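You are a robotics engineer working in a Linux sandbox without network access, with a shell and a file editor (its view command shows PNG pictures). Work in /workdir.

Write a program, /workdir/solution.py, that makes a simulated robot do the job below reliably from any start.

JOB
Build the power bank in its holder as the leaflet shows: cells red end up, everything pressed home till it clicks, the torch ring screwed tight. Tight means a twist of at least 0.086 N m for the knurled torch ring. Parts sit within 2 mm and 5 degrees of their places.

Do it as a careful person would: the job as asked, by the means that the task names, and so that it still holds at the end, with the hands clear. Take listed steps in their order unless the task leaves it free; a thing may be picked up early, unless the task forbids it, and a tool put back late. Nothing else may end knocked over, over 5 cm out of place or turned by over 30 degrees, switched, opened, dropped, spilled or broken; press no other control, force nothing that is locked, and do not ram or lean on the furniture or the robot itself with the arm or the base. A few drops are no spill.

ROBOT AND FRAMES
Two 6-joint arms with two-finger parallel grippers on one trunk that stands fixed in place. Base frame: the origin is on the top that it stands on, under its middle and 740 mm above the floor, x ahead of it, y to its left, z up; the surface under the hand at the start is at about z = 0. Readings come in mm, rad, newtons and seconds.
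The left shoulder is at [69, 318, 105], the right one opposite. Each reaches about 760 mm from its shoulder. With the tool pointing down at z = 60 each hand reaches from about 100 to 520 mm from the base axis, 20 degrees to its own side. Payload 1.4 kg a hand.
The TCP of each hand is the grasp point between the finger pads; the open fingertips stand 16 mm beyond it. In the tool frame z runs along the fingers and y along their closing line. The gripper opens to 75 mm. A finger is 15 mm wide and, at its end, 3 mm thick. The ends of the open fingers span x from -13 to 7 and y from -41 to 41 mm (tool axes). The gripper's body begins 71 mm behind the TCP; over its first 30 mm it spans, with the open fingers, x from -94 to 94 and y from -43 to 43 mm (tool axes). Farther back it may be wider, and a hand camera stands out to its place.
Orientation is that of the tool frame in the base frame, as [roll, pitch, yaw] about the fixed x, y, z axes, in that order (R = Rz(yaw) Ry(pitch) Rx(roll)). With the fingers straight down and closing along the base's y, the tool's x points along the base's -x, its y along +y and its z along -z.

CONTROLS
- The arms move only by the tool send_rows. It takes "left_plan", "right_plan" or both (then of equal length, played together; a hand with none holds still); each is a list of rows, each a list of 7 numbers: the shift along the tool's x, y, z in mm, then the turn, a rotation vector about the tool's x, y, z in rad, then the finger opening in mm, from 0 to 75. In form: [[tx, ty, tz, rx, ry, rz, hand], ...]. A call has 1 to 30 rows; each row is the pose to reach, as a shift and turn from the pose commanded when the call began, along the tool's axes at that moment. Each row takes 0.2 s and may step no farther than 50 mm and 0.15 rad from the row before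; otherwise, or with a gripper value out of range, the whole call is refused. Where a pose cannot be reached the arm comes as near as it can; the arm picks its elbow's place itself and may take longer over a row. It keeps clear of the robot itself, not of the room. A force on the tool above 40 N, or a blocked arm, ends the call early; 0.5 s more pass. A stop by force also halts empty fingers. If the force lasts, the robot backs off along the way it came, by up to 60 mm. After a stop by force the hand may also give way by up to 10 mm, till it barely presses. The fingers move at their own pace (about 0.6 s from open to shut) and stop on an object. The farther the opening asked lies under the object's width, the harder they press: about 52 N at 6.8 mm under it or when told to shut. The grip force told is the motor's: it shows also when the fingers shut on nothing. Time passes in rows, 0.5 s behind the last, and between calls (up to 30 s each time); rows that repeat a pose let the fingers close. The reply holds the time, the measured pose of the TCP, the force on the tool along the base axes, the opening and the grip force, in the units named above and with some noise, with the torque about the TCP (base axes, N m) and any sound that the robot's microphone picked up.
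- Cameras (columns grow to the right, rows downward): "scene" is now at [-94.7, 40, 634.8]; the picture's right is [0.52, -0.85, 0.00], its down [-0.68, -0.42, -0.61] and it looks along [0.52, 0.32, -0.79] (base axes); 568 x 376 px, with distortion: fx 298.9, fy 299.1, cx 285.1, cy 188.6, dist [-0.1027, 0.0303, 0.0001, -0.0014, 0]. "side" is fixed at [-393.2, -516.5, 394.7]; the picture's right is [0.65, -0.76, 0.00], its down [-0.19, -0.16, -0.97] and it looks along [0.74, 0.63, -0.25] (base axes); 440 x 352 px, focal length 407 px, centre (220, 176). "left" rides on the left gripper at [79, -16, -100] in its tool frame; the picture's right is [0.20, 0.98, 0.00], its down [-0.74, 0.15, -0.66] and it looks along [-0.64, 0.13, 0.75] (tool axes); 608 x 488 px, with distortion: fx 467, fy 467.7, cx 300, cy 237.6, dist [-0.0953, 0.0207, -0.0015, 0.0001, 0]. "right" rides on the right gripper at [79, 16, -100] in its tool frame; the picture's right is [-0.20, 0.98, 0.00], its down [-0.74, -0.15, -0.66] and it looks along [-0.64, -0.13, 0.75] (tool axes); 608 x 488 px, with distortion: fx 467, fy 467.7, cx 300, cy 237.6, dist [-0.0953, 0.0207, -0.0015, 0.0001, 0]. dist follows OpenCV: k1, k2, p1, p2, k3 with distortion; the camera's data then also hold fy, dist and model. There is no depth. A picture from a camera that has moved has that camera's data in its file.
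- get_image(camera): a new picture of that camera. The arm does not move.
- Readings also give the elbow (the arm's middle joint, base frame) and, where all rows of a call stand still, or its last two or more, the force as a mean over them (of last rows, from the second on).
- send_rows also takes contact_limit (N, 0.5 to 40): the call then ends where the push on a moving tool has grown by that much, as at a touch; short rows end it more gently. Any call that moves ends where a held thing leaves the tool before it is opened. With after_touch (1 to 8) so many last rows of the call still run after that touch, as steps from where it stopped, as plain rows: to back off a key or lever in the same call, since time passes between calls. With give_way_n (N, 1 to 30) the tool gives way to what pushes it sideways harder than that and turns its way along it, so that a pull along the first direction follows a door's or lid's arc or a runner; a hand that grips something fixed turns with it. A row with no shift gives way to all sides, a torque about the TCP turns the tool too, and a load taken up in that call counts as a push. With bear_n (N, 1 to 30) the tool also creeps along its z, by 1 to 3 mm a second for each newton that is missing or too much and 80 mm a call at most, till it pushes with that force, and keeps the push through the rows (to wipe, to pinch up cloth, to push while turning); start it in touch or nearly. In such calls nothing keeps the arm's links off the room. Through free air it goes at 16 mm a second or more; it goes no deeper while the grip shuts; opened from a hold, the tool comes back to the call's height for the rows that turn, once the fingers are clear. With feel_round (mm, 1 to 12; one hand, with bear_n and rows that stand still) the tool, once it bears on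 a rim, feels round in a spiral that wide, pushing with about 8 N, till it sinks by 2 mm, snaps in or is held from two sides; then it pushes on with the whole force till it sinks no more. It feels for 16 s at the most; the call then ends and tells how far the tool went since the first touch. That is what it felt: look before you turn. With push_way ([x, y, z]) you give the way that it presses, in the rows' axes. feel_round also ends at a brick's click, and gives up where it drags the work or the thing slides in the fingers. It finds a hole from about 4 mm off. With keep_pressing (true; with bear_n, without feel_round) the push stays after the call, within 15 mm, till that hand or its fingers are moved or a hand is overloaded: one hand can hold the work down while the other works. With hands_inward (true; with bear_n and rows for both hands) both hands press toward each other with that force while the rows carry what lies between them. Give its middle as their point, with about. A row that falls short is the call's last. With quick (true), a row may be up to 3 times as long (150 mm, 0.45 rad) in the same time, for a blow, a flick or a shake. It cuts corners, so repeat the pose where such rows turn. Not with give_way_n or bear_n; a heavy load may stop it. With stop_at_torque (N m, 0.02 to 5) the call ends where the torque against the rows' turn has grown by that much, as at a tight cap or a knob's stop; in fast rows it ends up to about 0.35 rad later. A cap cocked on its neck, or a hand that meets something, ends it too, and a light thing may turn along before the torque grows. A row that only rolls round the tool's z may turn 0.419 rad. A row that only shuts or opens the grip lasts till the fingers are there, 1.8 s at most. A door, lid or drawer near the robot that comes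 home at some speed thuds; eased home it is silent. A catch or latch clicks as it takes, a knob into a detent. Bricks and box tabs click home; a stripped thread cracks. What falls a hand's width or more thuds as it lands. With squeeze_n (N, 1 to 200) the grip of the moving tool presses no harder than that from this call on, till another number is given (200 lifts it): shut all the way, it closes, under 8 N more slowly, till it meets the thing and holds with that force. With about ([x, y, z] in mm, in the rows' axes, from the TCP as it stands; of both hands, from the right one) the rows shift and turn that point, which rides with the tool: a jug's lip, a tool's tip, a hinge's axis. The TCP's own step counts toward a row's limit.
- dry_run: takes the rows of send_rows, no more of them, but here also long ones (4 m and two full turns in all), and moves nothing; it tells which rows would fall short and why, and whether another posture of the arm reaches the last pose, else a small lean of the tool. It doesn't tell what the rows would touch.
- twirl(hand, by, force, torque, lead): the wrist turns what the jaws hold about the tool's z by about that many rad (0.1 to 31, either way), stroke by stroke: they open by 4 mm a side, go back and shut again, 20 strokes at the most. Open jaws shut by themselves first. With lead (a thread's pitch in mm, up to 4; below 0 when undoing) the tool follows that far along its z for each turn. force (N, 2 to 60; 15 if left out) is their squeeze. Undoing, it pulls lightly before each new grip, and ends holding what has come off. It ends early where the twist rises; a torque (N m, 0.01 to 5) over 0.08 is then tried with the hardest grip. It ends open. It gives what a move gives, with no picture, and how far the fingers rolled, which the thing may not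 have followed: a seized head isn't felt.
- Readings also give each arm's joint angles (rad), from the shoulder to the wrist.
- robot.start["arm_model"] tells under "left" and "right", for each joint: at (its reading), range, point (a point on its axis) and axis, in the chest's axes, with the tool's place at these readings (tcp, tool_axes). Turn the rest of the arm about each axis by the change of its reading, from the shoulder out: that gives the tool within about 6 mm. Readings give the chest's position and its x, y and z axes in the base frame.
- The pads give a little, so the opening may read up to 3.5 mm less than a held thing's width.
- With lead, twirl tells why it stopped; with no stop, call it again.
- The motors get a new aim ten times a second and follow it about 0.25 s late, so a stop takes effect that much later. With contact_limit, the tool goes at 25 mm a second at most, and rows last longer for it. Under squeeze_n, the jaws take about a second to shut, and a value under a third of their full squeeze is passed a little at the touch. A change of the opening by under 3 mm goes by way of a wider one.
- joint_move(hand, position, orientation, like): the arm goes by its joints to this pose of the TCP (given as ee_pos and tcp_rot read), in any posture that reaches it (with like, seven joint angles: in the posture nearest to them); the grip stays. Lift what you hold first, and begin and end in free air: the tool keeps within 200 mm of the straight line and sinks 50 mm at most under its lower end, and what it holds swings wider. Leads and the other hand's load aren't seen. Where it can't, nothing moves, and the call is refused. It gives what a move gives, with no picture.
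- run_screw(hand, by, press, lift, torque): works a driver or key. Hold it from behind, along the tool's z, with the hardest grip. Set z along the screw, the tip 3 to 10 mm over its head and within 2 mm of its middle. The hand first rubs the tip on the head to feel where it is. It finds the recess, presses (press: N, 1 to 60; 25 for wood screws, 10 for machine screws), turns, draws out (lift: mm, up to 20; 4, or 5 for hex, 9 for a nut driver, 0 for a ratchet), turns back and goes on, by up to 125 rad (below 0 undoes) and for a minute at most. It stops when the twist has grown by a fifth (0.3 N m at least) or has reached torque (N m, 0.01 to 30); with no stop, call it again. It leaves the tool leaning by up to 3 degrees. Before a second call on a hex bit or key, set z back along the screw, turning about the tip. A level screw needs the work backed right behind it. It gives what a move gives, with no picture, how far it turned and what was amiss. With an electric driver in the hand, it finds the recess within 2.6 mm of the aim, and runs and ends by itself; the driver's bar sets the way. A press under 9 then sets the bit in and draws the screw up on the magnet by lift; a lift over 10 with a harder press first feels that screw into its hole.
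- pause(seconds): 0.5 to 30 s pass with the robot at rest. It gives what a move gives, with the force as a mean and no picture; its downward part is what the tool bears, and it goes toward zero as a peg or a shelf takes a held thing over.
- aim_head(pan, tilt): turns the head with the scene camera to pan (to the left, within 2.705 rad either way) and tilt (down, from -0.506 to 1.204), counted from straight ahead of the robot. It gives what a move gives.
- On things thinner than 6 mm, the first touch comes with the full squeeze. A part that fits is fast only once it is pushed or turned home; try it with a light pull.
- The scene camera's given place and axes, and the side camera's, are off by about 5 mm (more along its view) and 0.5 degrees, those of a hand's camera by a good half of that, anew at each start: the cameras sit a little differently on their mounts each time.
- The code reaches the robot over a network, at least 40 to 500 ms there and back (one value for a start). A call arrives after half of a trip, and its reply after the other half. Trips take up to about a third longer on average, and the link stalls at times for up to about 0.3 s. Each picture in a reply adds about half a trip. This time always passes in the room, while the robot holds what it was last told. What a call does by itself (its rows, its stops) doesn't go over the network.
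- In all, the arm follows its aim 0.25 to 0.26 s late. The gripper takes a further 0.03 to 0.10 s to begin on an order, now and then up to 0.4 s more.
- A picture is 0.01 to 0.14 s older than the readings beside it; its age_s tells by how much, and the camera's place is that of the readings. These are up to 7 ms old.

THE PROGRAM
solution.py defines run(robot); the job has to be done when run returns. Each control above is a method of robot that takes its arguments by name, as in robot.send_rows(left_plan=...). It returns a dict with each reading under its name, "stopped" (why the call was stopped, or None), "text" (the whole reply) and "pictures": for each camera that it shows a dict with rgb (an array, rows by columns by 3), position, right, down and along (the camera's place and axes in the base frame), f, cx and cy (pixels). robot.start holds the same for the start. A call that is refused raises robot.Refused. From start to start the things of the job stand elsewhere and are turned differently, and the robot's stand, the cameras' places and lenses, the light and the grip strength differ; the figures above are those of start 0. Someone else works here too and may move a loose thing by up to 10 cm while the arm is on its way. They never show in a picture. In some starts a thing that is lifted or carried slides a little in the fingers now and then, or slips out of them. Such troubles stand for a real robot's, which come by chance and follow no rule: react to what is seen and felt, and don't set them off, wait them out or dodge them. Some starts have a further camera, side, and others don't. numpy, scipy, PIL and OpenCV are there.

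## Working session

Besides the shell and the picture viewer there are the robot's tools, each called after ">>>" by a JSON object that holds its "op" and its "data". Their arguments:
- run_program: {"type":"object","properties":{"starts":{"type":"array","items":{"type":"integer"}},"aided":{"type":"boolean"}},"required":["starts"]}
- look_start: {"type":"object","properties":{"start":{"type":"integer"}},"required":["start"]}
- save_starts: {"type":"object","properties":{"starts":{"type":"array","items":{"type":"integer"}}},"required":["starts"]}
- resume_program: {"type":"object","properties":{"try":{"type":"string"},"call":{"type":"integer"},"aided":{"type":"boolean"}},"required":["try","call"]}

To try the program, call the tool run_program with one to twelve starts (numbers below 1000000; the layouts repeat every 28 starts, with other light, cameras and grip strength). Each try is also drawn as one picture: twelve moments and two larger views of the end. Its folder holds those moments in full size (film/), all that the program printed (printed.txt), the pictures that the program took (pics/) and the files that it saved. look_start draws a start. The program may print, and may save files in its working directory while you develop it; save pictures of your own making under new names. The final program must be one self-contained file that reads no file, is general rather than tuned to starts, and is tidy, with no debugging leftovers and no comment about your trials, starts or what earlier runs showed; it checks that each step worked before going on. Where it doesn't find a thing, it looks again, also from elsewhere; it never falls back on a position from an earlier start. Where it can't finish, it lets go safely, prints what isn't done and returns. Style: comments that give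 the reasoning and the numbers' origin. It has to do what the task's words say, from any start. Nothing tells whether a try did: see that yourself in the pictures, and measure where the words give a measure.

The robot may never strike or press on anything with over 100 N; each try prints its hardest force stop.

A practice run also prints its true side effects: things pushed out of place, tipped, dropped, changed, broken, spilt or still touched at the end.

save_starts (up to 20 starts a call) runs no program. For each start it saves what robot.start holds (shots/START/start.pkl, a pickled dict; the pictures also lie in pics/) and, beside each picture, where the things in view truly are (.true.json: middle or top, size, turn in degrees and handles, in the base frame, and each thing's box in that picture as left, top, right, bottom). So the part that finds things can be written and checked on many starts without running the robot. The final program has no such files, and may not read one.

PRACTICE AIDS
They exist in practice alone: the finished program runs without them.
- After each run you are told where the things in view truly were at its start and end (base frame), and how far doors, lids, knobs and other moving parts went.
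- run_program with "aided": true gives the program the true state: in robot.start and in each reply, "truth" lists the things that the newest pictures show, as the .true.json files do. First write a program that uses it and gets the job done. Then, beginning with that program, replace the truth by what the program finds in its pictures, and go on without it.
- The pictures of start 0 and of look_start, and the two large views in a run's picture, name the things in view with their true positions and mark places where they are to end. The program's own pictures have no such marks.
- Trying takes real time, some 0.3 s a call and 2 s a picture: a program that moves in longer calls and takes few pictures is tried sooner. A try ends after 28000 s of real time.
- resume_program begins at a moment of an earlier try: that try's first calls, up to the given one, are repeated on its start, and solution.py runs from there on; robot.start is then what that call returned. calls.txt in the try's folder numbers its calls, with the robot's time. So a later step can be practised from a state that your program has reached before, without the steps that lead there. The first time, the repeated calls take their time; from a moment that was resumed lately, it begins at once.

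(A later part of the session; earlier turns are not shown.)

```bash
cd /workdir && cat src/40_arm.py src/45_move.py
```

```text
# ----------------------------------------------------------------------------
# The hand's camera, and how far the arm's readings are off.
# ----------------------------------------------------------------------------
# A finger's corners in the tool's frame, y counted from its pad, as measured in the hand's own pictures:
# from the root along the inner far edge to the tip, and back along the outer near edge.
FINGER = np.array([[-47.36, 2.01, -31.2], [-7.8, -0.45, 13.29], [4.5, 0.25, 16.6], [6.01, 2.61, 16.11],
                   [5.96, 7.53, -11.52], [6.13, 20.48, -42.95]])
FINGER_ROOT = np.array([[6, 23, -60], [-75, 2, -62], [-75, 23, -62]])
OPEN = 75.0


def nominal_mount(hand):
    s = 1 if hand == "left" else -1
    along, right = np.array([-0.6428, 0.1335 * s, 0.7543]), np.array([0.2033 * s, 0.979, 0])
    X = shift(78.6, -16.3 * s, -100)
    X[:3, :3] = Rotation.from_matrix(np.c_[right, np.cross(along, right), along]).as_matrix()
    return X


def finger_edges(opening):
    edges = []
    for side in ((1, 1, 1), (1, -1, 1)):
        corners = (FINGER + (0, opening / 2, 0)) * side
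        outs = np.array([(0, -1, 0), (0, -1, 0), (1, 0, 1), (0, 1, 0), (0, 1, 0)]) * side
        for a, b, out, count in zip(corners, corners[1:], outs, (24, 8, 2, 12, 16)):
            edges.append(line(0.9 * a + 0.1 * b, 0.1 * a + 0.9 * b, out, -2 * BRIGHT, count))
    return np.vstack(edges)


def blot(picture, points, grow):
    """Marks what a convex body (its corners, in the camera's frame) hides in the picture."""
    mask = np.zeros(picture.clear.shape, np.uint8)
    hull = cv2.convexHull(np.rint(np.clip(picture.project(points), -3000, 3000)).astype(np.int32))
    cv2.fillConvexPoly(mask, hull, 1)
    cv2.polylines(mask, [hull], True, 1, 2 * grow)
    picture.clear &= mask == 0


def twists(T):
    """How small shifts and turns along the axes of the frame T move the frame that T is given in."""
    R, p = T[:3, :3], T[:3, 3]
    J = np.zeros((6, 6))
    J[:3, :3] = J[3:, 3:] = R
    J[:3, 3:] = np.array([[0, -p[2], p[1]], [p[2], 0, -p[0]], [-p[1], p[0], 0]]) @ R
    return J


class ArmModel:
    """Where the tool and its camera truly are at given joint readings."""

    # What each error is expected to be, in sixes: the base's pose, the joints' zeros, their scales,
    # the tool's pose on the wrist and the camera's pose on its mount.
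    SIGMA = np.r_[1.5, 1.5, 1.5, 0.7 * DEG, 0.7 * DEG, 0.2 * DEG, [1.5 * DEG] * 6, 0.004, 0.015, 0.01, 0.01, 0.01, 0.002,
                  1.5, 1.5, 1.0, 0.3 * DEG, 0.3 * DEG, 1.5 * DEG, 1.6, 1.6, 3.0, [0.3 * DEG] * 3]
    PLAY = np.array([0.1, 0.07, 0.07, 0.1, 0.1, 0.07]) * DEG  # the gears' play, which the motors do not read

    def __init__(self, hand):
        self.hand, self.nominal = hand, nominal_mount(hand)
        self.set(np.zeros(len(self.SIGMA)))

    def set(self, errors):
        self.errors = errors
        foot = shift(*ARM_BASE[self.hand])
        self.base = foot @ from_vec(errors[:6]) @ inv(foot)
        self.zero, self.scale = errors[6:12], 1 + errors[12:18]
        self.wrist = from_vec(errors[18:24])
        self.mount = self.nominal @ from_vec(errors[24:])

    def tool(self, q):
        return self.base @ tool_at(self.hand, q * self.scale + self.zero) @ self.wrist

    def joints(self, T):
        q = joints_for(self.hand, inv(self.base) @ T @ inv(self.wrist))
        return None if q is None else (q - self.zero) / self.scale

    def slopes(self, q, frame):
        """How the camera moves with each error, as shifts and turns in a given frame."""
        F = [inv(frame) @ self.base @ T for T in joint_frames(self.hand, q * self.scale + self.zero)]
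        joints = np.column_stack([twists(T)[:, 3 + axis] for T, axis in zip(F, JOINT_AXIS)])
        return np.hstack([twists(inv(frame) @ shift(*ARM_BASE[self.hand])), joints, joints * q,
                          twists(F[6] @ self.wrist), twists(F[6] @ self.wrist @ self.mount)])

    def scatter(self, slopes):
        """The covariance of what the model cannot know of one pose."""
        J = slopes[:, 6:12] * self.PLAY
        return J @ J.T + np.linalg.inv(spread(0.15, 0.15, 0.15, 0.04, 0.04, 0.03))


class Calibration:
    """Finds the holder's pose and both arms' errors together, from all pictures of the holder and the fingers."""

    HOLDER_SIGMA = np.array([5.0, 5.0, 2 * DEG])  # how well the scene camera gives its x, y and yaw

    def __init__(self, models, holder):
        self.models, self.holder, self.first = models, holder, holder
        self.holder_views, self.finger_views = [], []
        self.sigma = np.r_[self.HOLDER_SIGMA, ArmModel.SIGMA, ArmModel.SIGMA]
        self.covariance = np.diag(self.sigma ** 2)

    def columns(self, model):
        count = len(model.SIGMA)
        return np.r_[:3, 3 + count * self.models.index(model) + np.arange(count)]

    def expect(self, model, q):
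        """The holder's pose in the camera's frame, how the unknowns move it, and its scatter."""
        slopes = model.slopes(q, self.holder)
        return inv(model.tool(q) @ model.mount) @ self.holder, np.c_[np.eye(6)[:, [0, 1, 5]], -slopes], model.scatter(slopes)

    def prior(self, model, q):
        pose, J, scatter = self.expect(model, q)
        k = self.columns(model)
        return pose, np.linalg.inv(scatter + J @ self.covariance[np.ix_(k, k)] @ J.T)

    def solve(self, rounds=2):
        for _ in range(rounds):
            moved = to_vec(inv(self.first) @ self.holder)[[0, 1, 5]]
            A = np.diag(self.sigma ** -2.0)
            b = -A @ np.concatenate([moved] + [model.errors for model in self.models])
            terms = [(self.columns(model), fit, *self.expect(model, q)) for model, q, fit in self.holder_views]
            terms += [(self.columns(model)[-6:], fit, inv(model.mount), -twists(model.mount),
                       np.linalg.inv(spread(0.1, 0.1, 0.1, 0.3, 0.3, 0.3))) for model, fit in self.finger_views]
            for k, fit, pose, J, scatter in terms:
                miss = to_vec(inv(pose) @ fit.pose)
                soften = np.linalg.inv(np.eye(6) + fit.info @ scatter)
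                info = soften @ fit.info
                trust = 1 / (1 + miss @ info @ miss / 40) if len(self.holder_views) > 6 else 1
                A[np.ix_(k, k)] += trust * J.T @ info @ J
                b[k] += trust * J.T @ (info @ miss + soften @ fit.pull)
            self.covariance = np.linalg.inv(A)
            step = self.covariance @ b
            self.holder = self.holder @ flat(step[0], step[1], 0, step[2])
            for model in self.models:
                model.set(model.errors + step[self.columns(model)[3:]])


# ----------------------------------------------------------------------------
# Moving one arm.
# ----------------------------------------------------------------------------
TIP = shift(2, 0, 16.6)  # the fingers' lowest point, with which they press
PARKED = np.array([0, -50, 5, -60, 0, 0]) * DEG  # leaning back, out of the scene camera's view and the other arm's way
WRIST = shift(-44, 0, -240)  # the end of the forearm, in the tool's frame
# The gripper's body (as the task gives it), its camera and its wrist, as points in the tool's frame.
BODY = np.array([(x, y, z) for x in range(-94, 12, 21) for y in range(-44, 45, 22) for z in (-71, -101)]
                + [(x, y, z) for x, z in ((45, -100), (70, -95), (94, -86), (105, -105), (75, -135)) for y in range(-42, 43, 21)]
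                + [(-44 + 42 * np.cos(a), 42 * np.sin(a), z) for a in np.arange(8) * np.pi / 4 for z in (-140, -190)])


@functools.lru_cache(maxsize=None)
def finger_points(opening):
    outline = np.vstack([FINGER, FINGER[:2] + [(0, 14, 0), (0, 4, 0)], FINGER_ROOT])
    pairs = ((1, 0), (7, 6), (7, 3), (2, 4), (3, 4), (4, 5), (5, 10))
    points = np.vstack([np.linspace(outline[a], outline[b], 6) for a, b in pairs]) + (0, opening / 2, 0)
    return np.vstack([points, points * (1, -1, 1)])


class Trouble(Exception):
    """A step did not go as planned."""


class Arm:
    # How far a joint's aim has to lie beyond it before friction lets it follow (measured by stepping to and fro).
    STICK = np.array([0.48, 0.7, 0.6, 0.72, 0.68, 0.53]) * DEG
    BACKLASH = np.array([0.14, 0, 0, 0.07, 0.035, 0.05]) * DEG  # how far each link trails its motor, as the camera shows
    STIFFNESS = np.array([90, 90, 90, 10, 10, 10])  # N m per rad, measured by pressing on the holder

    def __init__(self, robot, hand):
        self.robot, self.hand = robot, hand
        self.model = ArmModel(hand)
        self.ways = np.zeros(6)  # the way each joint went last
        self.sounds = []
        self.read(robot.start)
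        self.aim = None  # the joints of the commanded pose
        self.astray = True  # whether the commanded pose is only roughly known, as after a stop
        self.opening = OPEN
        self.aloft_opening = None  # a height, and the opening that the fingers are to take when they get there
        self.lags = []  # of each free move: the joints, the way each went last, and how far it stayed behind its aim
        self.local = np.eye(4)  # what the last pictures of the work add to the model
        self.sure = None  # the inverse covariance of that
        self.thing, self.held = None, None  # what the fingers hold, and its pose in the tool's frame

    def read(self, reply):
        """Takes the joints from both their own readings and the tool's, which are rounded apart."""
        self.reply = reply
        q = read_joints(reply, self.hand)
        *frames, tool = joint_frames(self.hand, q)
        J = np.column_stack([twists(inv(tool) @ T)[:, 3 + axis] for T, axis in zip(frames, JOINT_AXIS)])
        JW = J.T @ spread(0.18, 0.18, 0.18, 0.04, 0.04, 0.04)
        q += np.linalg.solve(JW @ J + np.eye(6) / (0.04 * DEG) ** 2, JW @ to_vec(inv(tool) @ read_pose(reply, self.hand)))
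        self.q = q - self.ways * self.BACKLASH
        self.width = reply[self.hand + "_grip_width"]
        if reply.get("heard"):
            self.sounds.append(str(reply["heard"]))

    @property
    def pose(self):
        return self.local @ self.model.tool(self.q)

    def friction(self, q):
        """For each joint near the posture q: the lead of its aim that makes up for its weight, and the lead that
        overcomes its friction. Fitted to the moves so far, near and recent ones counting most."""
        if not self.lags:
            return np.zeros(6), self.STICK
        at, way, lag = np.array(self.lags[-80:]).transpose(1, 0, 2)
        near = 0.02 + np.exp(-(((at - q) / [1.5, 0.25, 0.25, 0.3, 0.3, 0.6]) ** 2).sum(1) / 2)
        weight = (near * 0.96 ** np.arange(len(near))[::-1])[:, None] * abs(way)
        n, cross = weight.sum(0), (weight * way).sum(0)
        a, b = (weight * (lag - way * self.STICK)).sum(0), (weight * (way * lag - self.STICK)).sum(0)
        det = (n + 0.3) * (n + 1) - cross ** 2
        return (a * (n + 1) - b * cross) / det, self.STICK + (b * (n + 0.3) - a * cross) / det

    def room(self, T):
        """How far (rad) the nearest joint is from its end at this tool pose; below 0 out of reach."""
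        q = self.model.joints(inv(self.local) @ T)
        return -1.0 if q is None else min((q - JOINT_LOW).min(), (JOINT_HIGH - q).min())

    def joints(self, T):
        if self.room(T) < 0.015:
            raise Trouble("a pose is out of reach")
        return self.model.joints(inv(self.local) @ T)

    def learn_aim(self, rise=0.0):
        """Rows count from the commanded pose, which is not told; a joint_move to where the tool is sets it."""
        T = shift(z=rise) @ tool_at(self.hand, self.q + self.friction(self.q)[0])
        self.read(self.robot.joint_move(hand=self.hand, position=T[:3, 3].tolist(),
                                        orientation=Rotation.from_matrix(T[:3, :3]).as_euler("xyz").tolist(),
                                        like=list(self.reply[self.hand + "_joint angles"])))
        self.aim, self.astray = joints_for(self.hand, T), False

    def rows(self, aims):
        origin, rows, last = inv(tool_at(self.hand, self.aim)), [], np.zeros(3)
        for q in aims:
            v = to_vec(origin @ tool_at(self.hand, q))
            beyond = v[3:] * (1 - 2 * np.pi / max(np.linalg.norm(v[3:]), 1e-9))  # the same turn, counted past a half turn
            last = v[3:] if np.linalg.norm(last) < 2 else min(v[3:], beyond, key=lambda w: np.linalg.norm(w - last))
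            rows.append([*v[:3].tolist(), *last.tolist(), float(self.opening)])
        return {self.hand + "_plan": rows}

    def send(self, aims, **options):
        """Plays joint aims, one a row."""
        for first in range(0, len(aims), 30):
            plan = self.rows(aims[first:first + 30])
            for q, row in zip(aims[first:], *plan.values()):
                if self.aloft_opening and (self.model.tool(q) @ TIP)[2, 3] > self.aloft_opening[0]:
                    self.opening, self.aloft_opening = self.aloft_opening[1], None
                row[6] = float(self.opening)
            self.read(self.robot.send_rows(**plan, **options))
            self.aim = aims[first:first + 30][-1]
            stopped = self.reply["stopped"] or next((key for key in self.reply if "out of reach" in key), None)
            if stopped:
                self.aim, self.astray = self.q, True
                raise Trouble("the arm was stopped: " + str(stopped))

    def allows(self, path, then=()):
        """Whether the robot, which keeps clear of itself, would follow this path and then take these postures."""
        picked = np.unique(np.linspace(0, len(path) - 1, 22).round().astype(int))
        try:
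            return not any("fall short" in key for key in self.robot.dry_run(**self.rows([path[i] for i in picked] + list(then))))
        except self.robot.Refused:
            return False

    def steps(self, a, path, pace=1.0):
        """Splits a path of joint angles into rows; at pace 1 they keep under the limits of 50 mm and 0.15 rad
        by what the friction's lead may add."""
        rows = []
        for b in path:
            poses = [tool_at(self.hand, a + (b - a) * t) for t in np.linspace(0, 1, 7)]
            moves = np.array([to_vec(inv(T) @ U) for T, U in zip(poses, poses[1:])])
            longest = max(np.linalg.norm(moves[:, :3], axis=1).max() / 44, np.linalg.norm(moves[:, 3:], axis=1).max() / 0.135)
            count = int(6 * longest / pace) + 1
            rows += [a + (b - a) * i / count for i in range(1, count + 1)]
            a = b
        return rows

    def follow(self, path, pace=1.0, free=True, bear=0.0):
        """Moves through a list of joint readings, each joint's aim leading it by what its friction takes.
        free says that the tool touches nothing, so that the friction can be learnt from the move;
        bear is a force with which the fingertips press down meanwhile. Gives how far each joint fell short."""
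        rows = np.array(self.steps(self.q, path, pace))
        moves = np.diff(np.vstack([self.q, rows]), axis=0)
        ways = np.sign(moves) * (abs(moves) > 1e-4)
        rest, stick = self.friction(rows[-1])
        slack = rows + rest + ([bear * self.per_newton(q, TIP) for q in rows] if bear else 0)
        aims = list(slack + ways * stick)
        if abs(moves[-1]).max() > 0.03:  # ease out, lest the arm overshoot
            aims.insert(-1, aims[-1] - 0.25 * moves[-1])
        if len(aims) == 1:  # the robot ignores steps under a millimetre, so take a run-up within the friction
            aims.insert(0, slack[0] - moves[0] - 0.5 * ways[0] * stick)
        last = aims[-1]
        aims += [last] * 3 + [slack[-1] - 0.2 * ways[-1] * stick]  # wait for the arm, then slacken so that it cannot creep
        for way in ways:
            self.ways = np.where(way, way, self.ways)
        self.send(self.steps(self.aim, np.where(ways.any(0), aims, self.aim), 1.09))
        if free:
            self.lags.append((self.q, ways[-1], last - np.clip(self.q, rows[-1] - 0.6 * DEG, rows[-1] + 0.6 * DEG)))
        LOG[-1][3]['follow'] = (rows[-1], self.q, moves[-1], last - rows[-1], self.hand, free)  #D
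        return rows[-1] - self.q

    def straight(self, *poses, **options):
        """Moves along straight lines through these true poses."""
        path, T = [], self.pose
        for U in poses:
            v = to_vec(inv(T) @ U)
            count = int(np.linalg.norm(v[:3]) / 20) + 1
            path += [self.joints(T @ from_vec(v * i / count)) for i in range(1, count + 1)]
            T = U
        self.follow(path, **options)

    def outward(self, T):
        """The level way from the arm's base to the tool, and the distance."""
        way = (T[:3, 3] - ARM_BASE[self.hand]) * (1, 1, 0)
        return way / np.linalg.norm(way), np.linalg.norm(way)

    def leaning(self, T):
        """The joints for a pose on the way. Where the arm cannot hold it, the fingers lean outward till it can,
        while the wrist keeps its distance from the arm's base."""
        way = self.outward(T @ WRIST)[0]
        lean = from_vec([0, 0, 0, *np.cross(way, (0, 0, 2 * DEG))])
        for _ in range(40):
            q = self.model.joints(T)
            if q is not None and np.minimum(q - JOINT_LOW, JOINT_HIGH - q)[1:4].min() > 0.05:
                return np.clip(q, JOINT_LOW + 0.03, JOINT_HIGH - 0.03)
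            T = shift(*T[:3, 3]) @ lean @ shift(*-T[:3, 3]) @ T
            T = shift(*way * np.clip(170 - self.outward(T @ WRIST)[1], 0, 12)) @ T
        raise Trouble("a pose on the way is out of reach")

    def aloft(self, q, height, load):
        """The joints q, raised if need be till the hand and its load (points in the tool's frame) clear this height."""
        for _ in range(3):
            T = self.model.tool(q)
            rise = height - apply(T, load)[:, 2].min()
            if rise > 1:
                q = self.leaning(shift(z=rise) @ T)
        return q

    def way_up(self, q, height, load, swing):
        """Straight up from q. Before a swing the hand also comes within 400 mm of its base,
        where it passes what stands at the back of the table."""
        low = apply(self.model.tool(q), load)[:, 2].min()
        path = [q]
        for z in np.linspace(low, height, int(max(height - low, 0) / 22) + 2)[1:] if low < height - 1 else ():
            path.append(self.aloft(path[-1], z, load))
        path += path[-1:] * 2 * (len(path) > 1)  # the arm trails its aim, and would cut the corner
        T = self.model.tool(path[-1])
        way, reach = self.outward(T)
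        if swing and low < height + 100 and reach > 400:
            path += [self.aloft(self.leaning(shift(*way * (400 - reach) * t) @ T), height, load) for t in (0.5, 1)]
        return path

    def route(self, goal, height, start=None):
        """A path to the joints goal: up, across above this height, and down."""
        start = self.q if start is None else start
        load = np.vstack([finger_points(self.opening), BODY] + ([apply(self.held, self.thing.kind.corners)] if self.thing else []))
        swing = apart(self.model.tool(goal), self.model.tool(start)) > 80
        up, down = self.way_up(start, height, load, swing), self.way_up(goal, height, load, swing)
        across = [self.aloft(q, height, load) for q in self.steps(up[-1], [down[-1]], 0.9)]
        return up[1:] + across + down[-2::-1]

    def clear_route(self, goal, height, then=()):
        """A path to the joints goal that the robot allows, as well as the postures after it; else None.
        Where the robot itself is in the way, the wrist turns straight ahead of the arm."""
        path = self.route(goal, height)
        if self.allows(path, then):
            return path
        ends = [self.aloft(q, height + 70 * (self.thing is not None), TIP[None, :3, 3]) for q in (self.q, goal)]
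        if max(abs(q[0]) for q in ends) > 0.7:
            ends = [np.r_[np.clip(q[0], -0.7, 0.7), q[1:]] for q in ends]
            path = self.route(ends[0], height) + self.route(ends[1], height, ends[0]) + self.route(goal, height, ends[1])
            if self.allows(path, then):
                return path
        return None

    def can_reach(self, postures, opening, height):
        before, self.opening = self.opening, opening
        path = self.clear_route(postures[0], height, postures[1:])
        self.opening = before
        return path is not None

    def travel(self, goal, height, opening=None):
        """Goes to the joints goal, and sets the fingers to an opening once they are up. Tells whether there was a way."""
        path = self.clear_route(goal, height)
        if path:
            self.local, self.sure = np.eye(4), None
            self.aloft_opening = None if opening is None else (height - 12, opening)
            self.follow(path)
        return bool(path)

    def above(self, T, height):
        """The joints from which the shoulder alone lowers the tool by that height to the pose T."""
        return self.joints(T) - np.eye(6)[1] * height / (self.outward(T)[1] - 20)

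    def need(self, point, goal):
        """What the shoulder and the wrist's joints must do to bring a frame that rides on the tool to goal (place and yaw),
        and how far off it lands (x, y, yaw) by the shoulder alone."""
        level = inv(goal) @ shift(*goal[:3, 3])
        q, free, kept = self.q.copy(), [1, 3, 4, 5], [0, 1, 2, 5]
        for _ in range(3):
            at = self.model.tool(q) @ point @ level
            J = self.model.slopes(q, at)[kept, 6:12]
            q[free] += np.linalg.solve(J[:, free], to_vec(inv(self.local @ at) @ goal @ level)[kept])
        return q - self.q, (J[:, 3:] @ (q - self.q)[3:])[[0, 1, 3]]

    def nudge(self, need, **options):
        """Moves some joints a little, while friction holds the others still."""
        self.follow([self.q + need], 0.12, **options)

    def line_up(self, point, goal, within, yaw_within):
        """Trims the wrist till the shoulder alone would bring the point to its goal. Tells whether it had to move."""
        for tries in range(6):
            need, off = self.need(point, goal)
            if np.hypot(*off[:2]) < within and abs(off[2]) < yaw_within:
                break
            self.nudge(np.where(abs(need) > [9, 9, 9, within / 450, within / 320, 0.7 * yaw_within], need, 0))
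        log(" lined", tries, off * [1, 1, 57.3])  #D
        return tries > 0

    def lower(self, point, goal, within=0.4, tries=1, **options):
        """Lowers the point to its goal's height by the shoulder alone, which keeps it on a known arc."""
        for _ in range(tries):
            self.nudge(self.need(point, goal)[0] * np.eye(6)[1], **options)
            if abs((self.pose @ point)[2, 3] - goal[2, 3]) < within:
                break

    def per_newton(self, q, point):
        """How far each joint's aim has to lie beyond it for a point of the tool to press straight down with 1 N."""
        return -self.model.slopes(q, shift(*(self.model.tool(q) @ point)[:3, 3]))[2, 6:12] / 1000 / self.STIFFNESS

    def push(self, force, point, travel):
        """Presses straight down with a point of the tool, which is expected to sink by travel, and eases off to 2 N.
        Each joint's aim is set beyond it by just what gives its share of the force, so that the soft wrist
        neither folds nor shoves sideways."""
        end = self.joints(shift(z=-max(travel, 0)) @ self.pose)
        rest, stick = self.friction(end)
        lead = rest + stick * np.clip((end - self.q) / (0.5 * DEG), -1, 1)
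        per_newton = self.per_newton(end, point)
        aims = [self.q + lead + t * (end - self.q + force * per_newton) for t in np.arange(1, 6) / 5]
        aims += [aims[-1]] * 3 + [end + rest + f * per_newton for f in (force / 2, 2)]
        self.send(self.steps(self.aim, aims))

    def grip(self, opening, **options):
        self.opening = opening
        self.send([self.aim], **options)

    def look(self):
        """A picture of the hand's camera, placed by the model, with the fingers masked."""
        picture = Picture(self.robot.get_image(camera=self.hand)["pictures"][self.hand])
        picture.pose = self.pose @ self.model.mount
        picture.clear[round(0.83 * picture.height):] = False  # the gripper's rails
        for side in ((1, 1, 1), (1, -1, 1)):
            corners = (np.vstack([FINGER, FINGER_ROOT]) + (0, self.width / 2, 0)) * side
            for piece in ([0, 1, 2, 3, 4], [0, 4, 5, 6, 7, 8]):
                blot(picture, apply(inv(self.model.mount), corners[piece]), 4)
        return picture
```

```bash
cd /workdir && cat src/50_find.py src/55_bench.py
```

```text
# ----------------------------------------------------------------------------
# Finding things in a picture.
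# ----------------------------------------------------------------------------
def peaks(score, least, apart):
    """Rows and columns of the local maxima above least, the highest first."""
    top = (score > least) & (score == cv2.dilate(score, np.ones((apart, apart), np.uint8)))
    return sorted(zip(*np.nonzero(top)), key=lambda at: -score[at])


def find_holders(picture):
    """Poses at which the scene picture may show the holder, the likeliest first: a white frame
    that is brighter on all four sides than both the black foot in it and the mat round it."""
    step = 3.0  # mm, about a pixel
    y, x = np.meshgrid(np.arange(-750, 750, step), np.arange(100, 600, step))
    uv = picture.pixels(np.stack([x, y, np.full(x.shape, HOLDER_TOP)], -1))
    blue = np.log(sample(picture.smooth, uv)[..., 2] + 12)
    v, u = np.meshgrid(*[np.arange(-36, 37) * step] * 2)
    yaws, scores = np.arange(0, 180, 6) * DEG, []
    for yaw in yaws:
        a, b = u * np.cos(yaw) + v * np.sin(yaw), v * np.cos(yaw) - u * np.sin(yaw)

        def mean(where):
            return cv2.filter2D(blue, -1, where.astype(np.float32) / where.sum())

        foot = np.maximum(*[mean((abs(a - s * 27) < 26) & (abs(b) < 20)) for s in (-1, 1)])
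        frame = np.array([mean((abs(a - s * 68) < 5) & (abs(b) < 24)) for s in (-1, 1)]
                         + [mean((abs(b - s * 35) < 4) & (abs(a) < 60)) for s in (-1, 1)])
        mat = np.array([mean((abs(a - s * 90) < 7) & (abs(b) < 30)) for s in (-1, 1)]
                       + [mean((abs(b - s * 56) < 7) & (abs(a) < 60)) for s in (-1, 1)])
        scores.append(np.minimum(0.7 * (frame.min(0) - foot), np.median(frame - mat, 0)) * picture.sees(uv))
    scores = np.array(scores, np.float32)
    found = []
    for at in peaks(scores.max(0), 0.2, 21)[:4]:
        guess = inv(picture.pose) @ flat(x[at], y[at], 0, yaws[scores.argmax(0)[at]])
        fit = Fit(picture, holder_edges, guess, spread(4, 4, 0.1, 0.1, 0.1, 4), (3, 2))
        T = picture.pose @ fit.pose
        found.append((scores.max(0)[at] * fit.share, flat(T[0, 3], T[1, 3], 0, yaw_of(T))))
        log("holder?", vec(found[-1][1]), round(scores.max(0)[at], 2), round(fit.share, 2))  #D
    return [T for _, T in sorted(found, key=lambda pair: -pair[0])]


class TopView:
    """A picture laid out on a level grid, in which the edges of a thing are sought at every place and turn."""

    def __init__(self, picture, step):
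        self.picture, self.step, self.levels, self.maps = picture, step, {}, {}
        u, v = np.meshgrid(np.linspace(0, picture.width, 5), np.linspace(0, 0.83 * picture.height, 5))
        shown = np.vstack([picture.on_plane(np.c_[u.ravel(), v.ravel()], z)[:, :2] for z in (0, 65)])
        shown = np.clip(shown, picture.pose[:2, 3] - 420, picture.pose[:2, 3] + 420)
        low, high = shown.min(0) - 20, shown.max(0) + 20
        self.y, self.x = np.meshgrid(np.arange(low[1], high[1], step), np.arange(low[0], high[0], step))

    def level(self, z):
        """The slopes along x and y of the colours' logarithms on the plane at height z, over two steps of the grid."""
        if z not in self.levels:
            uv = self.picture.pixels(np.stack([self.x, self.y, np.full(self.x.shape, z)], -1))
            log = np.log(sample(self.picture.smooth, uv) + 12)
            shown = cv2.erode(self.picture.sees(uv).astype(np.float32), None)[..., None]
            self.levels[z] = [cv2.Sobel(log, -1, 1 - k, k, scale=0.25) * shown for k in (1, 0)]
        return self.levels[z]

    def edge_map(self, z, colour, sector, border):
        """How well (0 to 100) an edge of this colour shows within a step of each place, facing one of 16 ways."""
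        key = (round(z / 3) * 3, tuple(colour), border)
        if key not in self.maps:
            gx, gy = (slope @ np.float32(colour if colour.any() else 4 * BRIGHT) for slope in self.level(key[0]))
            strength, way = cv2.cartToPolar(-gx, -gy)
            strength = np.uint8(np.clip(250 * strength - 30, 0, 100))
            way = np.uint8(np.rint(way * 32 / np.pi))
            period = 64 if colour.any() else 32
            self.maps[key] = [np.pad(cv2.dilate(strength * ((way + np.uint8(67 - 4 * k)) % period <= 6), None), border).astype(np.uint16)
                              for k in range(16)]
        return self.maps[key][sector % 16]

    def search(self, kind, most):
        """The level poses at which the most of a kind's edges show."""
        border, (rows, columns) = int(np.linalg.norm(kind.size[:2]) / 2 / self.step) + 2, self.x.shape
        yaws = [0.0] if kind.round else np.arange(0, np.pi, 4 * self.step / kind.size[0])
        scores = np.zeros((len(yaws), rows, columns), np.uint16)
        for score, yaw in zip(scores, yaws):
            places = np.rint(apply(turn(2, yaw), kind.template[:, :3]) / self.step).astype(int) + border
            sectors = np.rint((np.arctan2(kind.template[:, 7], kind.template[:, 6]) + yaw) * 8 / np.pi).astype(int)
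            for edge, (i, j, _), sector in zip(kind.template, places, sectors):
                score += self.edge_map(edge[2] + kind.rests[0], edge[9:], sector, border)[i:i + rows, j:j + columns]
        best = cv2.GaussianBlur(scores.max(0).astype(np.float32), (0, 0), 0.7) / (100 * len(kind.template))
        return [flat(self.x[at], self.y[at], kind.rests[0], yaws[scores[:, at[0], at[1]].argmax()])
                for at in peaks(best, 0.15, int(kind.size[1] / self.step))[:most]]


class Thing:
    """A thing on the table. merit says how surely it is one, weight how well its pose is known."""

    def __init__(self, kind, pose, merit=1.0, weight=0.0):
        self.kind, self.pose, self.merit, self.weight = kind, pose, merit, weight
        self.tries = 0  # how often it was gone for in vain

    @property
    def box(self):
        return self.pose, self.kind.size


def leeway(kind, height=2.0):
    """How far a thing's pose may be from a guess at it. Only the board is likely to lean on something."""
    return spread(8, 8, 6, 6, 6, 4) if kind is BOARD else spread(5, 5, height, 1, 1, 3)


def sightings(picture, kinds):
    """The things of these kinds in a hand's picture. Other things that look alike fit by up to 0.6 of their edges."""
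    views = {False: TopView(picture, 2.0), True: TopView(picture, 1.0)}
    for kind in kinds:
        for T in views[kind.round].search(kind, kind.count + 3):
            eye = picture.pose[:3, 3]
            guesses = [shift(*(T[:3, 3] - eye) * (z - T[2, 3]) / (T[2, 3] - eye[2])) @ T for z in kind.rests]
            fit = max((Fit(picture, kind.edges, inv(picture.pose) @ U, leeway(kind), (5, 3, 2) if kind.round else (10, 6, 3, 2))
                       for U in guesses), key=lambda fit: fit.count)
            whole = fit.count / len(kind.edges(inv(fit.pose)[:3, 3]))
            if fit.share > 0.62 and whole > 0.45:
                yield Thing(kind, picture.pose @ fit.pose, (2 * fit.share + whole) / 3, whole ** 2 / np.linalg.norm(fit.pose[:3, 3]))


# ----------------------------------------------------------------------------
# The work bench: where the holder and the parts are.
# ----------------------------------------------------------------------------
class Bench:
    # The hand's views of the holder for calibrating: the tool's yaw, outward lean and sideways lean (degrees)
    # and the camera's distance. They turn each wrist joint both ways and keep the fingers above the parts.
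    VANTAGES = ((-90, 0, 0, 250), (-50, 15, 10, 260), (0, 0, -15, 240), (0, 5, 10, 270), (50, -12, 0, 225),
                (100, 10, 10, 240), (80, 0, 0, 225))

    def __init__(self, robot):
        self.robot = robot
        self.arms = [Arm(robot, hand) for hand in ARM_BASE]
        self.lenses = {}  # a picture of each hand, to tell what it would see from elsewhere
        self.calibration = None
        self.busy = None  # the arm that is not parked
        self.things = []  # the loose parts and the racks
        self.blocks = []  # the tray's blocks, as boxes
        self.built = []  # the parts in the holder, with their poses in its frame

    @property
    def holder(self):
        return self.calibration.holder

    @property
    def stack(self):
        """The height of the work in the holder, with 7 mm for the pins, sockets or neck on its top part."""
        return max([19.0] + [thing.pose[2, 3] + thing.kind.size[2] + 7 for thing in self.built])

    @property
    def ceiling(self):
        """The height above which the hand and its load may cross: the tallest part, the sleeve, stands 80 high."""
        return max(95.0, self.stack + 12)

    def work_edges(self, eye):
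        """The edges of the holder and of the large parts in it, less what they hide of each other."""
        owners = [(None, holder_edges(eye))]
        for thing in self.built:
            if thing.kind in (GREY_SPACER, ORANGE_SPACER, SLEEVE, COVER):
                edges, R = thing.kind.edges(apply(inv(thing.pose), eye)), thing.pose[:3, :3]
                owners.append((thing, np.c_[apply(thing.pose, edges[:, :3]), edges[:, 3:6] @ R.T, edges[:, 6:9] @ R.T, edges[:, 9:]]))
        return np.vstack([edges[~self.behind(eye, edges[:, :3], [thing.box for thing in self.built if thing is not owner])]
                          for owner, edges in owners])

    @staticmethod
    def behind(eye, points, boxes):
        """Which points these boxes hide from the eye."""
        found = np.zeros(len(points), bool)
        for pose, size in boxes:
            found |= hidden(apply(inv(pose), eye), apply(inv(pose), points), np.multiply(size, (-0.5, -0.5, 0)), np.multiply(size, (0.5, 0.5, 1)))
        return found

    def park(self):
        if self.busy:
            self.busy.travel(PARKED, self.ceiling)
        self.busy = None

    def use(self, arm):
        """One arm works at a time."""
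        if arm is not self.busy:
            self.park()
        self.busy = arm

    def travel(self, arm, q, opening=None):
        self.use(arm)
        if not arm.travel(q, self.ceiling, opening):
            raise Trouble("the robot itself is in the way")

    def visit(self, arm, q):
        """A picture from the posture q, or None if the robot itself is in the way."""
        self.use(arm)
        return arm.look() if arm.travel(q, self.ceiling, OPEN) else None

    def find_holder(self):
        for arm in self.arms:
            arm.learn_aim(rise=15)
            self.travel(arm, PARKED)
            self.busy, self.lenses[arm] = None, arm.look()
        pan = self.robot.start["head pan, tilt"][0]
        for aside in (0.0, -0.6, 0.6):
            self.robot.aim_head(pan=pan + aside, tilt=0.98)
            for guess in find_holders(Picture(self.robot.get_image(camera="scene")["pictures"]["scene"]))[:2]:
                for arm in self.arms:
                    arm.model.set(0 * arm.model.errors)
                self.calibration = Calibration([arm.model for arm in self.arms], guess)
                self.arms.sort(key=lambda arm: arm.outward(guess)[1])
                if self.calibrate(self.arms[0]):
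                    # The other arm joins in only where it is near enough to look at the holder.
                    if self.arms[1].outward(guess)[1] > 540 or not self.calibrate(self.arms[1]):
                        del self.arms[1]
                    return
        raise Trouble("the holder was not found")

    def calibrate(self, arm):
        """Looks at the holder from several sides, first from high up. Tells whether it is there."""
        middle = apply(self.holder, [(0, 0, HOLDER_TOP)])
        corners = apply(self.holder, [(x, y, HOLDER_TOP) for x in (-75, 0, 75) for y in (-40, 0, 40)])
        if not any(self.view_holder(*view) for views in self.overviews(corners, [arm], 2) for view in views):
            return False
        way = arm.outward(self.holder)[0]
        for yaw, out, side, distance in self.VANTAGES:
            T = turn(2, np.arctan2(way[1], way[0])) @ turn(1, -out * DEG) @ turn(0, side * DEG) @ turn(2, yaw * DEG) @ DOWN
            ahead = apply(T @ arm.model.mount, [(0, -0.22 * distance, distance)])  # in the picture's free half
            T = shift(*(middle - ahead)[0]) @ T
            T = shift(*way * max(0, 175 - arm.outward(T @ WRIST)[1])) @ T  # keeps the wrist off the arm itself
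            if arm.room(T) > -0.3:
                self.view_holder(arm, arm.aloft(arm.leaning(T), self.ceiling, finger_points(OPEN)))
        log("errors", arm.hand, (arm.model.errors / arm.model.SIGMA).round(1), vec(self.holder))  #D
        return True

    def view_holder(self, arm, q):
        """Adds a picture of the fingers and the holder to the calibration. Tells whether the holder was in it."""
        picture, calibration = self.visit(arm, q), self.calibration
        if picture is None:
            return False
        first = not any(model is arm.model for model, *_ in calibration.holder_views)
        masked, picture.clear = picture.clear, np.ones_like(picture.clear)
        J = twists(inv(arm.model.mount))
        fit = Fit(picture, lambda eye: finger_edges(OPEN), inv(arm.model.mount), J.T @ spread(2, 2, 3, 0.3, 0.3, 0.3) @ J,
                  (20, 16, 12, 8, 5, 3, 2) if first else (6, 3, 2))
        if fit.share > 0.5:
            calibration.finger_views.append((arm.model, fit))
        fingers = fit.share  #D
        picture.clear = masked
        guess, prior = calibration.prior(arm.model, arm.q)
        offsets = np.arange(-32, 33, 8) if first else (-8, 0, 8)
        fit = max((Fit(picture, holder_edges, guess, prior / 4, (14, 8, 5, 3, 2), guess @ shift(x, y))
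                   for x in offsets for y in offsets), key=lambda fit: fit.count)
        keep(arm, picture, "holder", fit=fit.pose)  #D
        log("cal", round(fingers, 2), round(fit.share, 2), fit.count, vec(inv(guess) @ fit.pose))  #D
        if fit.share < 0.62 or fit.count < 40:
            return False
        calibration.holder_views.append((arm.model, arm.q, fit))
        calibration.solve(3)
        return True

    def lookouts(self, arm):
        """Postures in which the hand's camera looks down from 300 to 400 mm, near the arm or farther out.
        Toward the middle the head's post ends the swing."""
        inward = -1 if arm.hand == "left" else 1
        postures = ((-12, 17, 0, 22), (-12, 17, 0, 0), (2, -10, 14, 22), (8, -32, 30, 22))
        for swing, (shoulder, elbow, lean, roll), side in itertools.product(range(-119, 78, 7), postures, (-1, 1)):
            q = np.array([inward * swing, shoulder, elbow, -lean - shoulder - elbow, roll * side, -90 * side]) * DEG
            if (roll or swing > 60) and self.clearance(apply(arm.model.tool(q), BODY), self.fixtures()) > 45:
                yield q

    def overviews(self, points, arms, rounds):
        """Rounds of few lookouts (arm and joints); with each round every point is seen from one place more."""
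        choices, shown = [], []
        for arm in arms:
            lens = self.lenses[arm]
            margin = cv2.distanceTransform(np.pad(lens.clear, 1).astype(np.uint8), cv2.DIST_L2, 3)
            for q in self.lookouts(arm):
                P = apply(inv(arm.model.tool(q) @ arm.model.mount), points)
                inside = sample(margin, lens.project(P)[None] + 1)[0]
                choices.append((arm, q))
                shown.append((inside > 30) * (P[:, 2] < 520) * (1 + inside / 3000))
        shown, wanted = np.array(shown), np.zeros(len(points))
        for _ in range(rounds):
            wanted, picked = wanted + 1, []
            while (shown @ (wanted > 0)).max() > 0.004 * len(points):
                best = (shown @ (wanted > 0)).argmax()
                wanted, shown[best] = wanted - (shown[best] > 0), 0
                picked.append(choices[best])
            yield sorted(picked, key=lambda view: (view[0] is not self.busy, view[1][5], view[1][0] * view[1][5]))

    def fixtures(self):
        """What stands in the room, as boxes (pose and size; round if as long as wide): the head's post, which leans back,
        the arms' bases, the leaflet on its stand behind the holder, and the nearest that the walls were seen to come."""
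        x, y = self.holder[:2, 3]
        return [(shift(5, 0), (115, 115, 50)), (shift(10, 0) @ turn(1, -0.2), (70, 70, 700)),
                *[(shift(*base[:2]), (100, 100, 140)) for base in ARM_BASE.values()],
                (shift(x + 270, y + 35) @ turn(1, 0.2) @ shift(200), (400, 490, 900)),
                (shift(x + 620, y), (400, 3000, 900)), (shift(x, y + 750), (3000, 400, 900))]

    def holder_boxes(self):
        return [(self.holder, (150, 80, 15)), (self.holder, (117, 54, self.stack))]

    def obstacles(self, *ignored):
        return self.fixtures() + self.holder_boxes() + self.blocks + [thing.box for thing in self.things if thing not in ignored]

    @staticmethod
    def clearance(points, boxes):
        """The least distance of the points from the boxes; below 0 inside one."""
        least = np.inf
        for pose, size in boxes:
            out = abs(apply(inv(pose), points) - (0, 0, size[2] / 2))
            out = np.c_[np.hypot(*out.T[:2]), out[:, 2]] - np.array(size[1:]) / 2 if size[0] == size[1] else out - np.array(size) / 2
            least = min(least, (np.linalg.norm(np.maximum(out, 0), axis=1) + np.minimum(out.max(1), 0)).min())
        return least

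    def zone(self):
        """Points all over the stretch of table on which the job's parts may lie."""
        x, y = self.holder[:2, 3]
        points = np.array([(a, b, 30.0) for a in np.arange(-20, x + 330, 25) for b in np.arange(y - 420, y + 360, 25)])
        return points[np.min([np.linalg.norm(points[:, :2] - base[:2], axis=1) for base in [*ARM_BASE.values(), (0, 0)]], 0) > 70]

    def wanted(self, kind):
        return kind.count - sum(thing.kind is kind for thing in self.built)

    def known(self, kind):
        return [thing for thing in self.things if thing.kind is kind]

    def note(self, picture):
        """Brings the list of things up to date with a picture, and gives those that it shows."""
        shown = []
        for new in sorted(sightings(picture, [kind for kind in KINDS if self.wanted(kind)]), key=lambda thing: -thing.merit):
            if self.clearance([new.pose[:3, 3] * (1, 1, 0) + (0, 0, 7)], self.fixtures() + self.holder_boxes()) < 0:
                continue  # the work itself, or a drawing on the leaflet
            same = [thing for thing in self.known(new.kind) if apart(thing.pose, new.pose) < 16 + new.kind.size[0] / 6]
            old = min(same, key=lambda thing: apart(thing.pose, new.pose), default=None)
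            if old is None:
                self.things.append(new)
            elif old not in shown and new.weight > 0.5 * old.weight:
                old.pose, old.weight, old.merit = new.pose, new.weight, max(old.merit, new.merit)
            shown.append(old or new)
        for thing in [thing for thing in self.things if thing not in shown and thing.kind is not RACK]:
            top = apply(thing.pose, thing.kind.corners[thing.kind.corners[:, 2] > 0] * (1.3, 1.3, 1))
            clear = picture.sees(picture.pixels(top), 15) & ~self.behind(picture.pose[:3, 3], top, self.obstacles(thing))
            if clear.all() and 60 < apply(inv(picture.pose), top)[:, 2].mean() < 270:
                self.things.remove(thing)  # it would be in plain view, so it is gone
        for kind in KINDS:  # of two rivals the one stays that is clearly the better, or else the one just seen
            if kind is not CELL:
                for thing in sorted(self.known(kind), key=lambda thing: -thing.merit - 0.1 * (thing in shown))[kind.count:]:
                    self.things.remove(thing)
        return [thing for thing in shown if thing in self.things]

    def survey(self, points, rounds, enough):
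        """Looks over these points of the table, round by round, till enough() says so."""
        for views in self.overviews(points, self.arms, rounds):
            for view in views:
                picture = self.visit(*view)
                if picture:
                    self.note(picture)
                    keep(view[0], picture, "survey")  #D
            if enough():
                break

    def take_stock(self):
        self.survey(self.zone(), 2, lambda: all(len(self.known(kind)) >= kind.count for kind in KINDS))
        # The tray's three blocks stand in a row, 74 mm apart, with the contact plates on the first two.
        for blue, red in itertools.product(self.known(BLUE_PLATE), self.known(RED_PLATE)):
            if abs(apart(blue.pose, red.pose) - 74) < 12:
                side = np.sign((inv(blue.pose) @ red.pose)[1, 3])
                tray = flat(*red.pose[:2, 3], 0, yaw_of(blue.pose) + wrap(yaw_of(red.pose) - yaw_of(blue.pose), np.pi) / 2)
                self.blocks = [(tray, (140, 214, 3)), (tray @ shift(0, 74 * side), (44, 24, 12))]

    def search(self, kind, near):
        """Looks for a thing that is missing: first round the place where it last was, then everywhere."""
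        zone = self.zone()
        for points, rounds in ((zone[np.linalg.norm((zone - near[:3, 3])[:, :2], axis=1) < 125], 2), (zone, 3)):
            if len(points) and not self.known(kind):
                self.survey(points, rounds, lambda: self.known(kind))

    def fix(self, arm, picture):
        """Corrects the arm's pose by a picture of the work."""
        prior = self.calibration.prior(arm.model, arm.q)[1] / 4 if arm.sure is None else arm.sure
        guess = inv(picture.pose) @ self.holder
        fit = max((Fit(picture, self.work_edges, guess, prior, reaches) for reaches in ((4, 3, 2), (10, 6, 4, 3, 2))), key=lambda fit: fit.count)
        keep(arm, picture, "fix", fit=fit.pose, built=[(t.kind.name, t.pose) for t in self.built])  #D
        log(" fix", round(fit.share, 2), fit.count, vec(inv(guess) @ fit.pose), "sd", np.sqrt(np.diag(np.linalg.inv(fit.info + prior)))[:3])  #D
        if fit.share > 0.5 and fit.count > 20:
            if arm.sure is None:
                self.calibration.holder_views.append((arm.model, arm.q, fit))
                self.calibration.solve(1)
            arm.local = self.holder @ inv(arm.model.tool(arm.q) @ arm.model.mount @ fit.pose)
            arm.sure = np.linalg.inv(np.linalg.inv(prior + fit.info) + self.calibration.expect(arm.model, arm.q)[2])
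            picture.pose = arm.pose @ arm.model.mount
```

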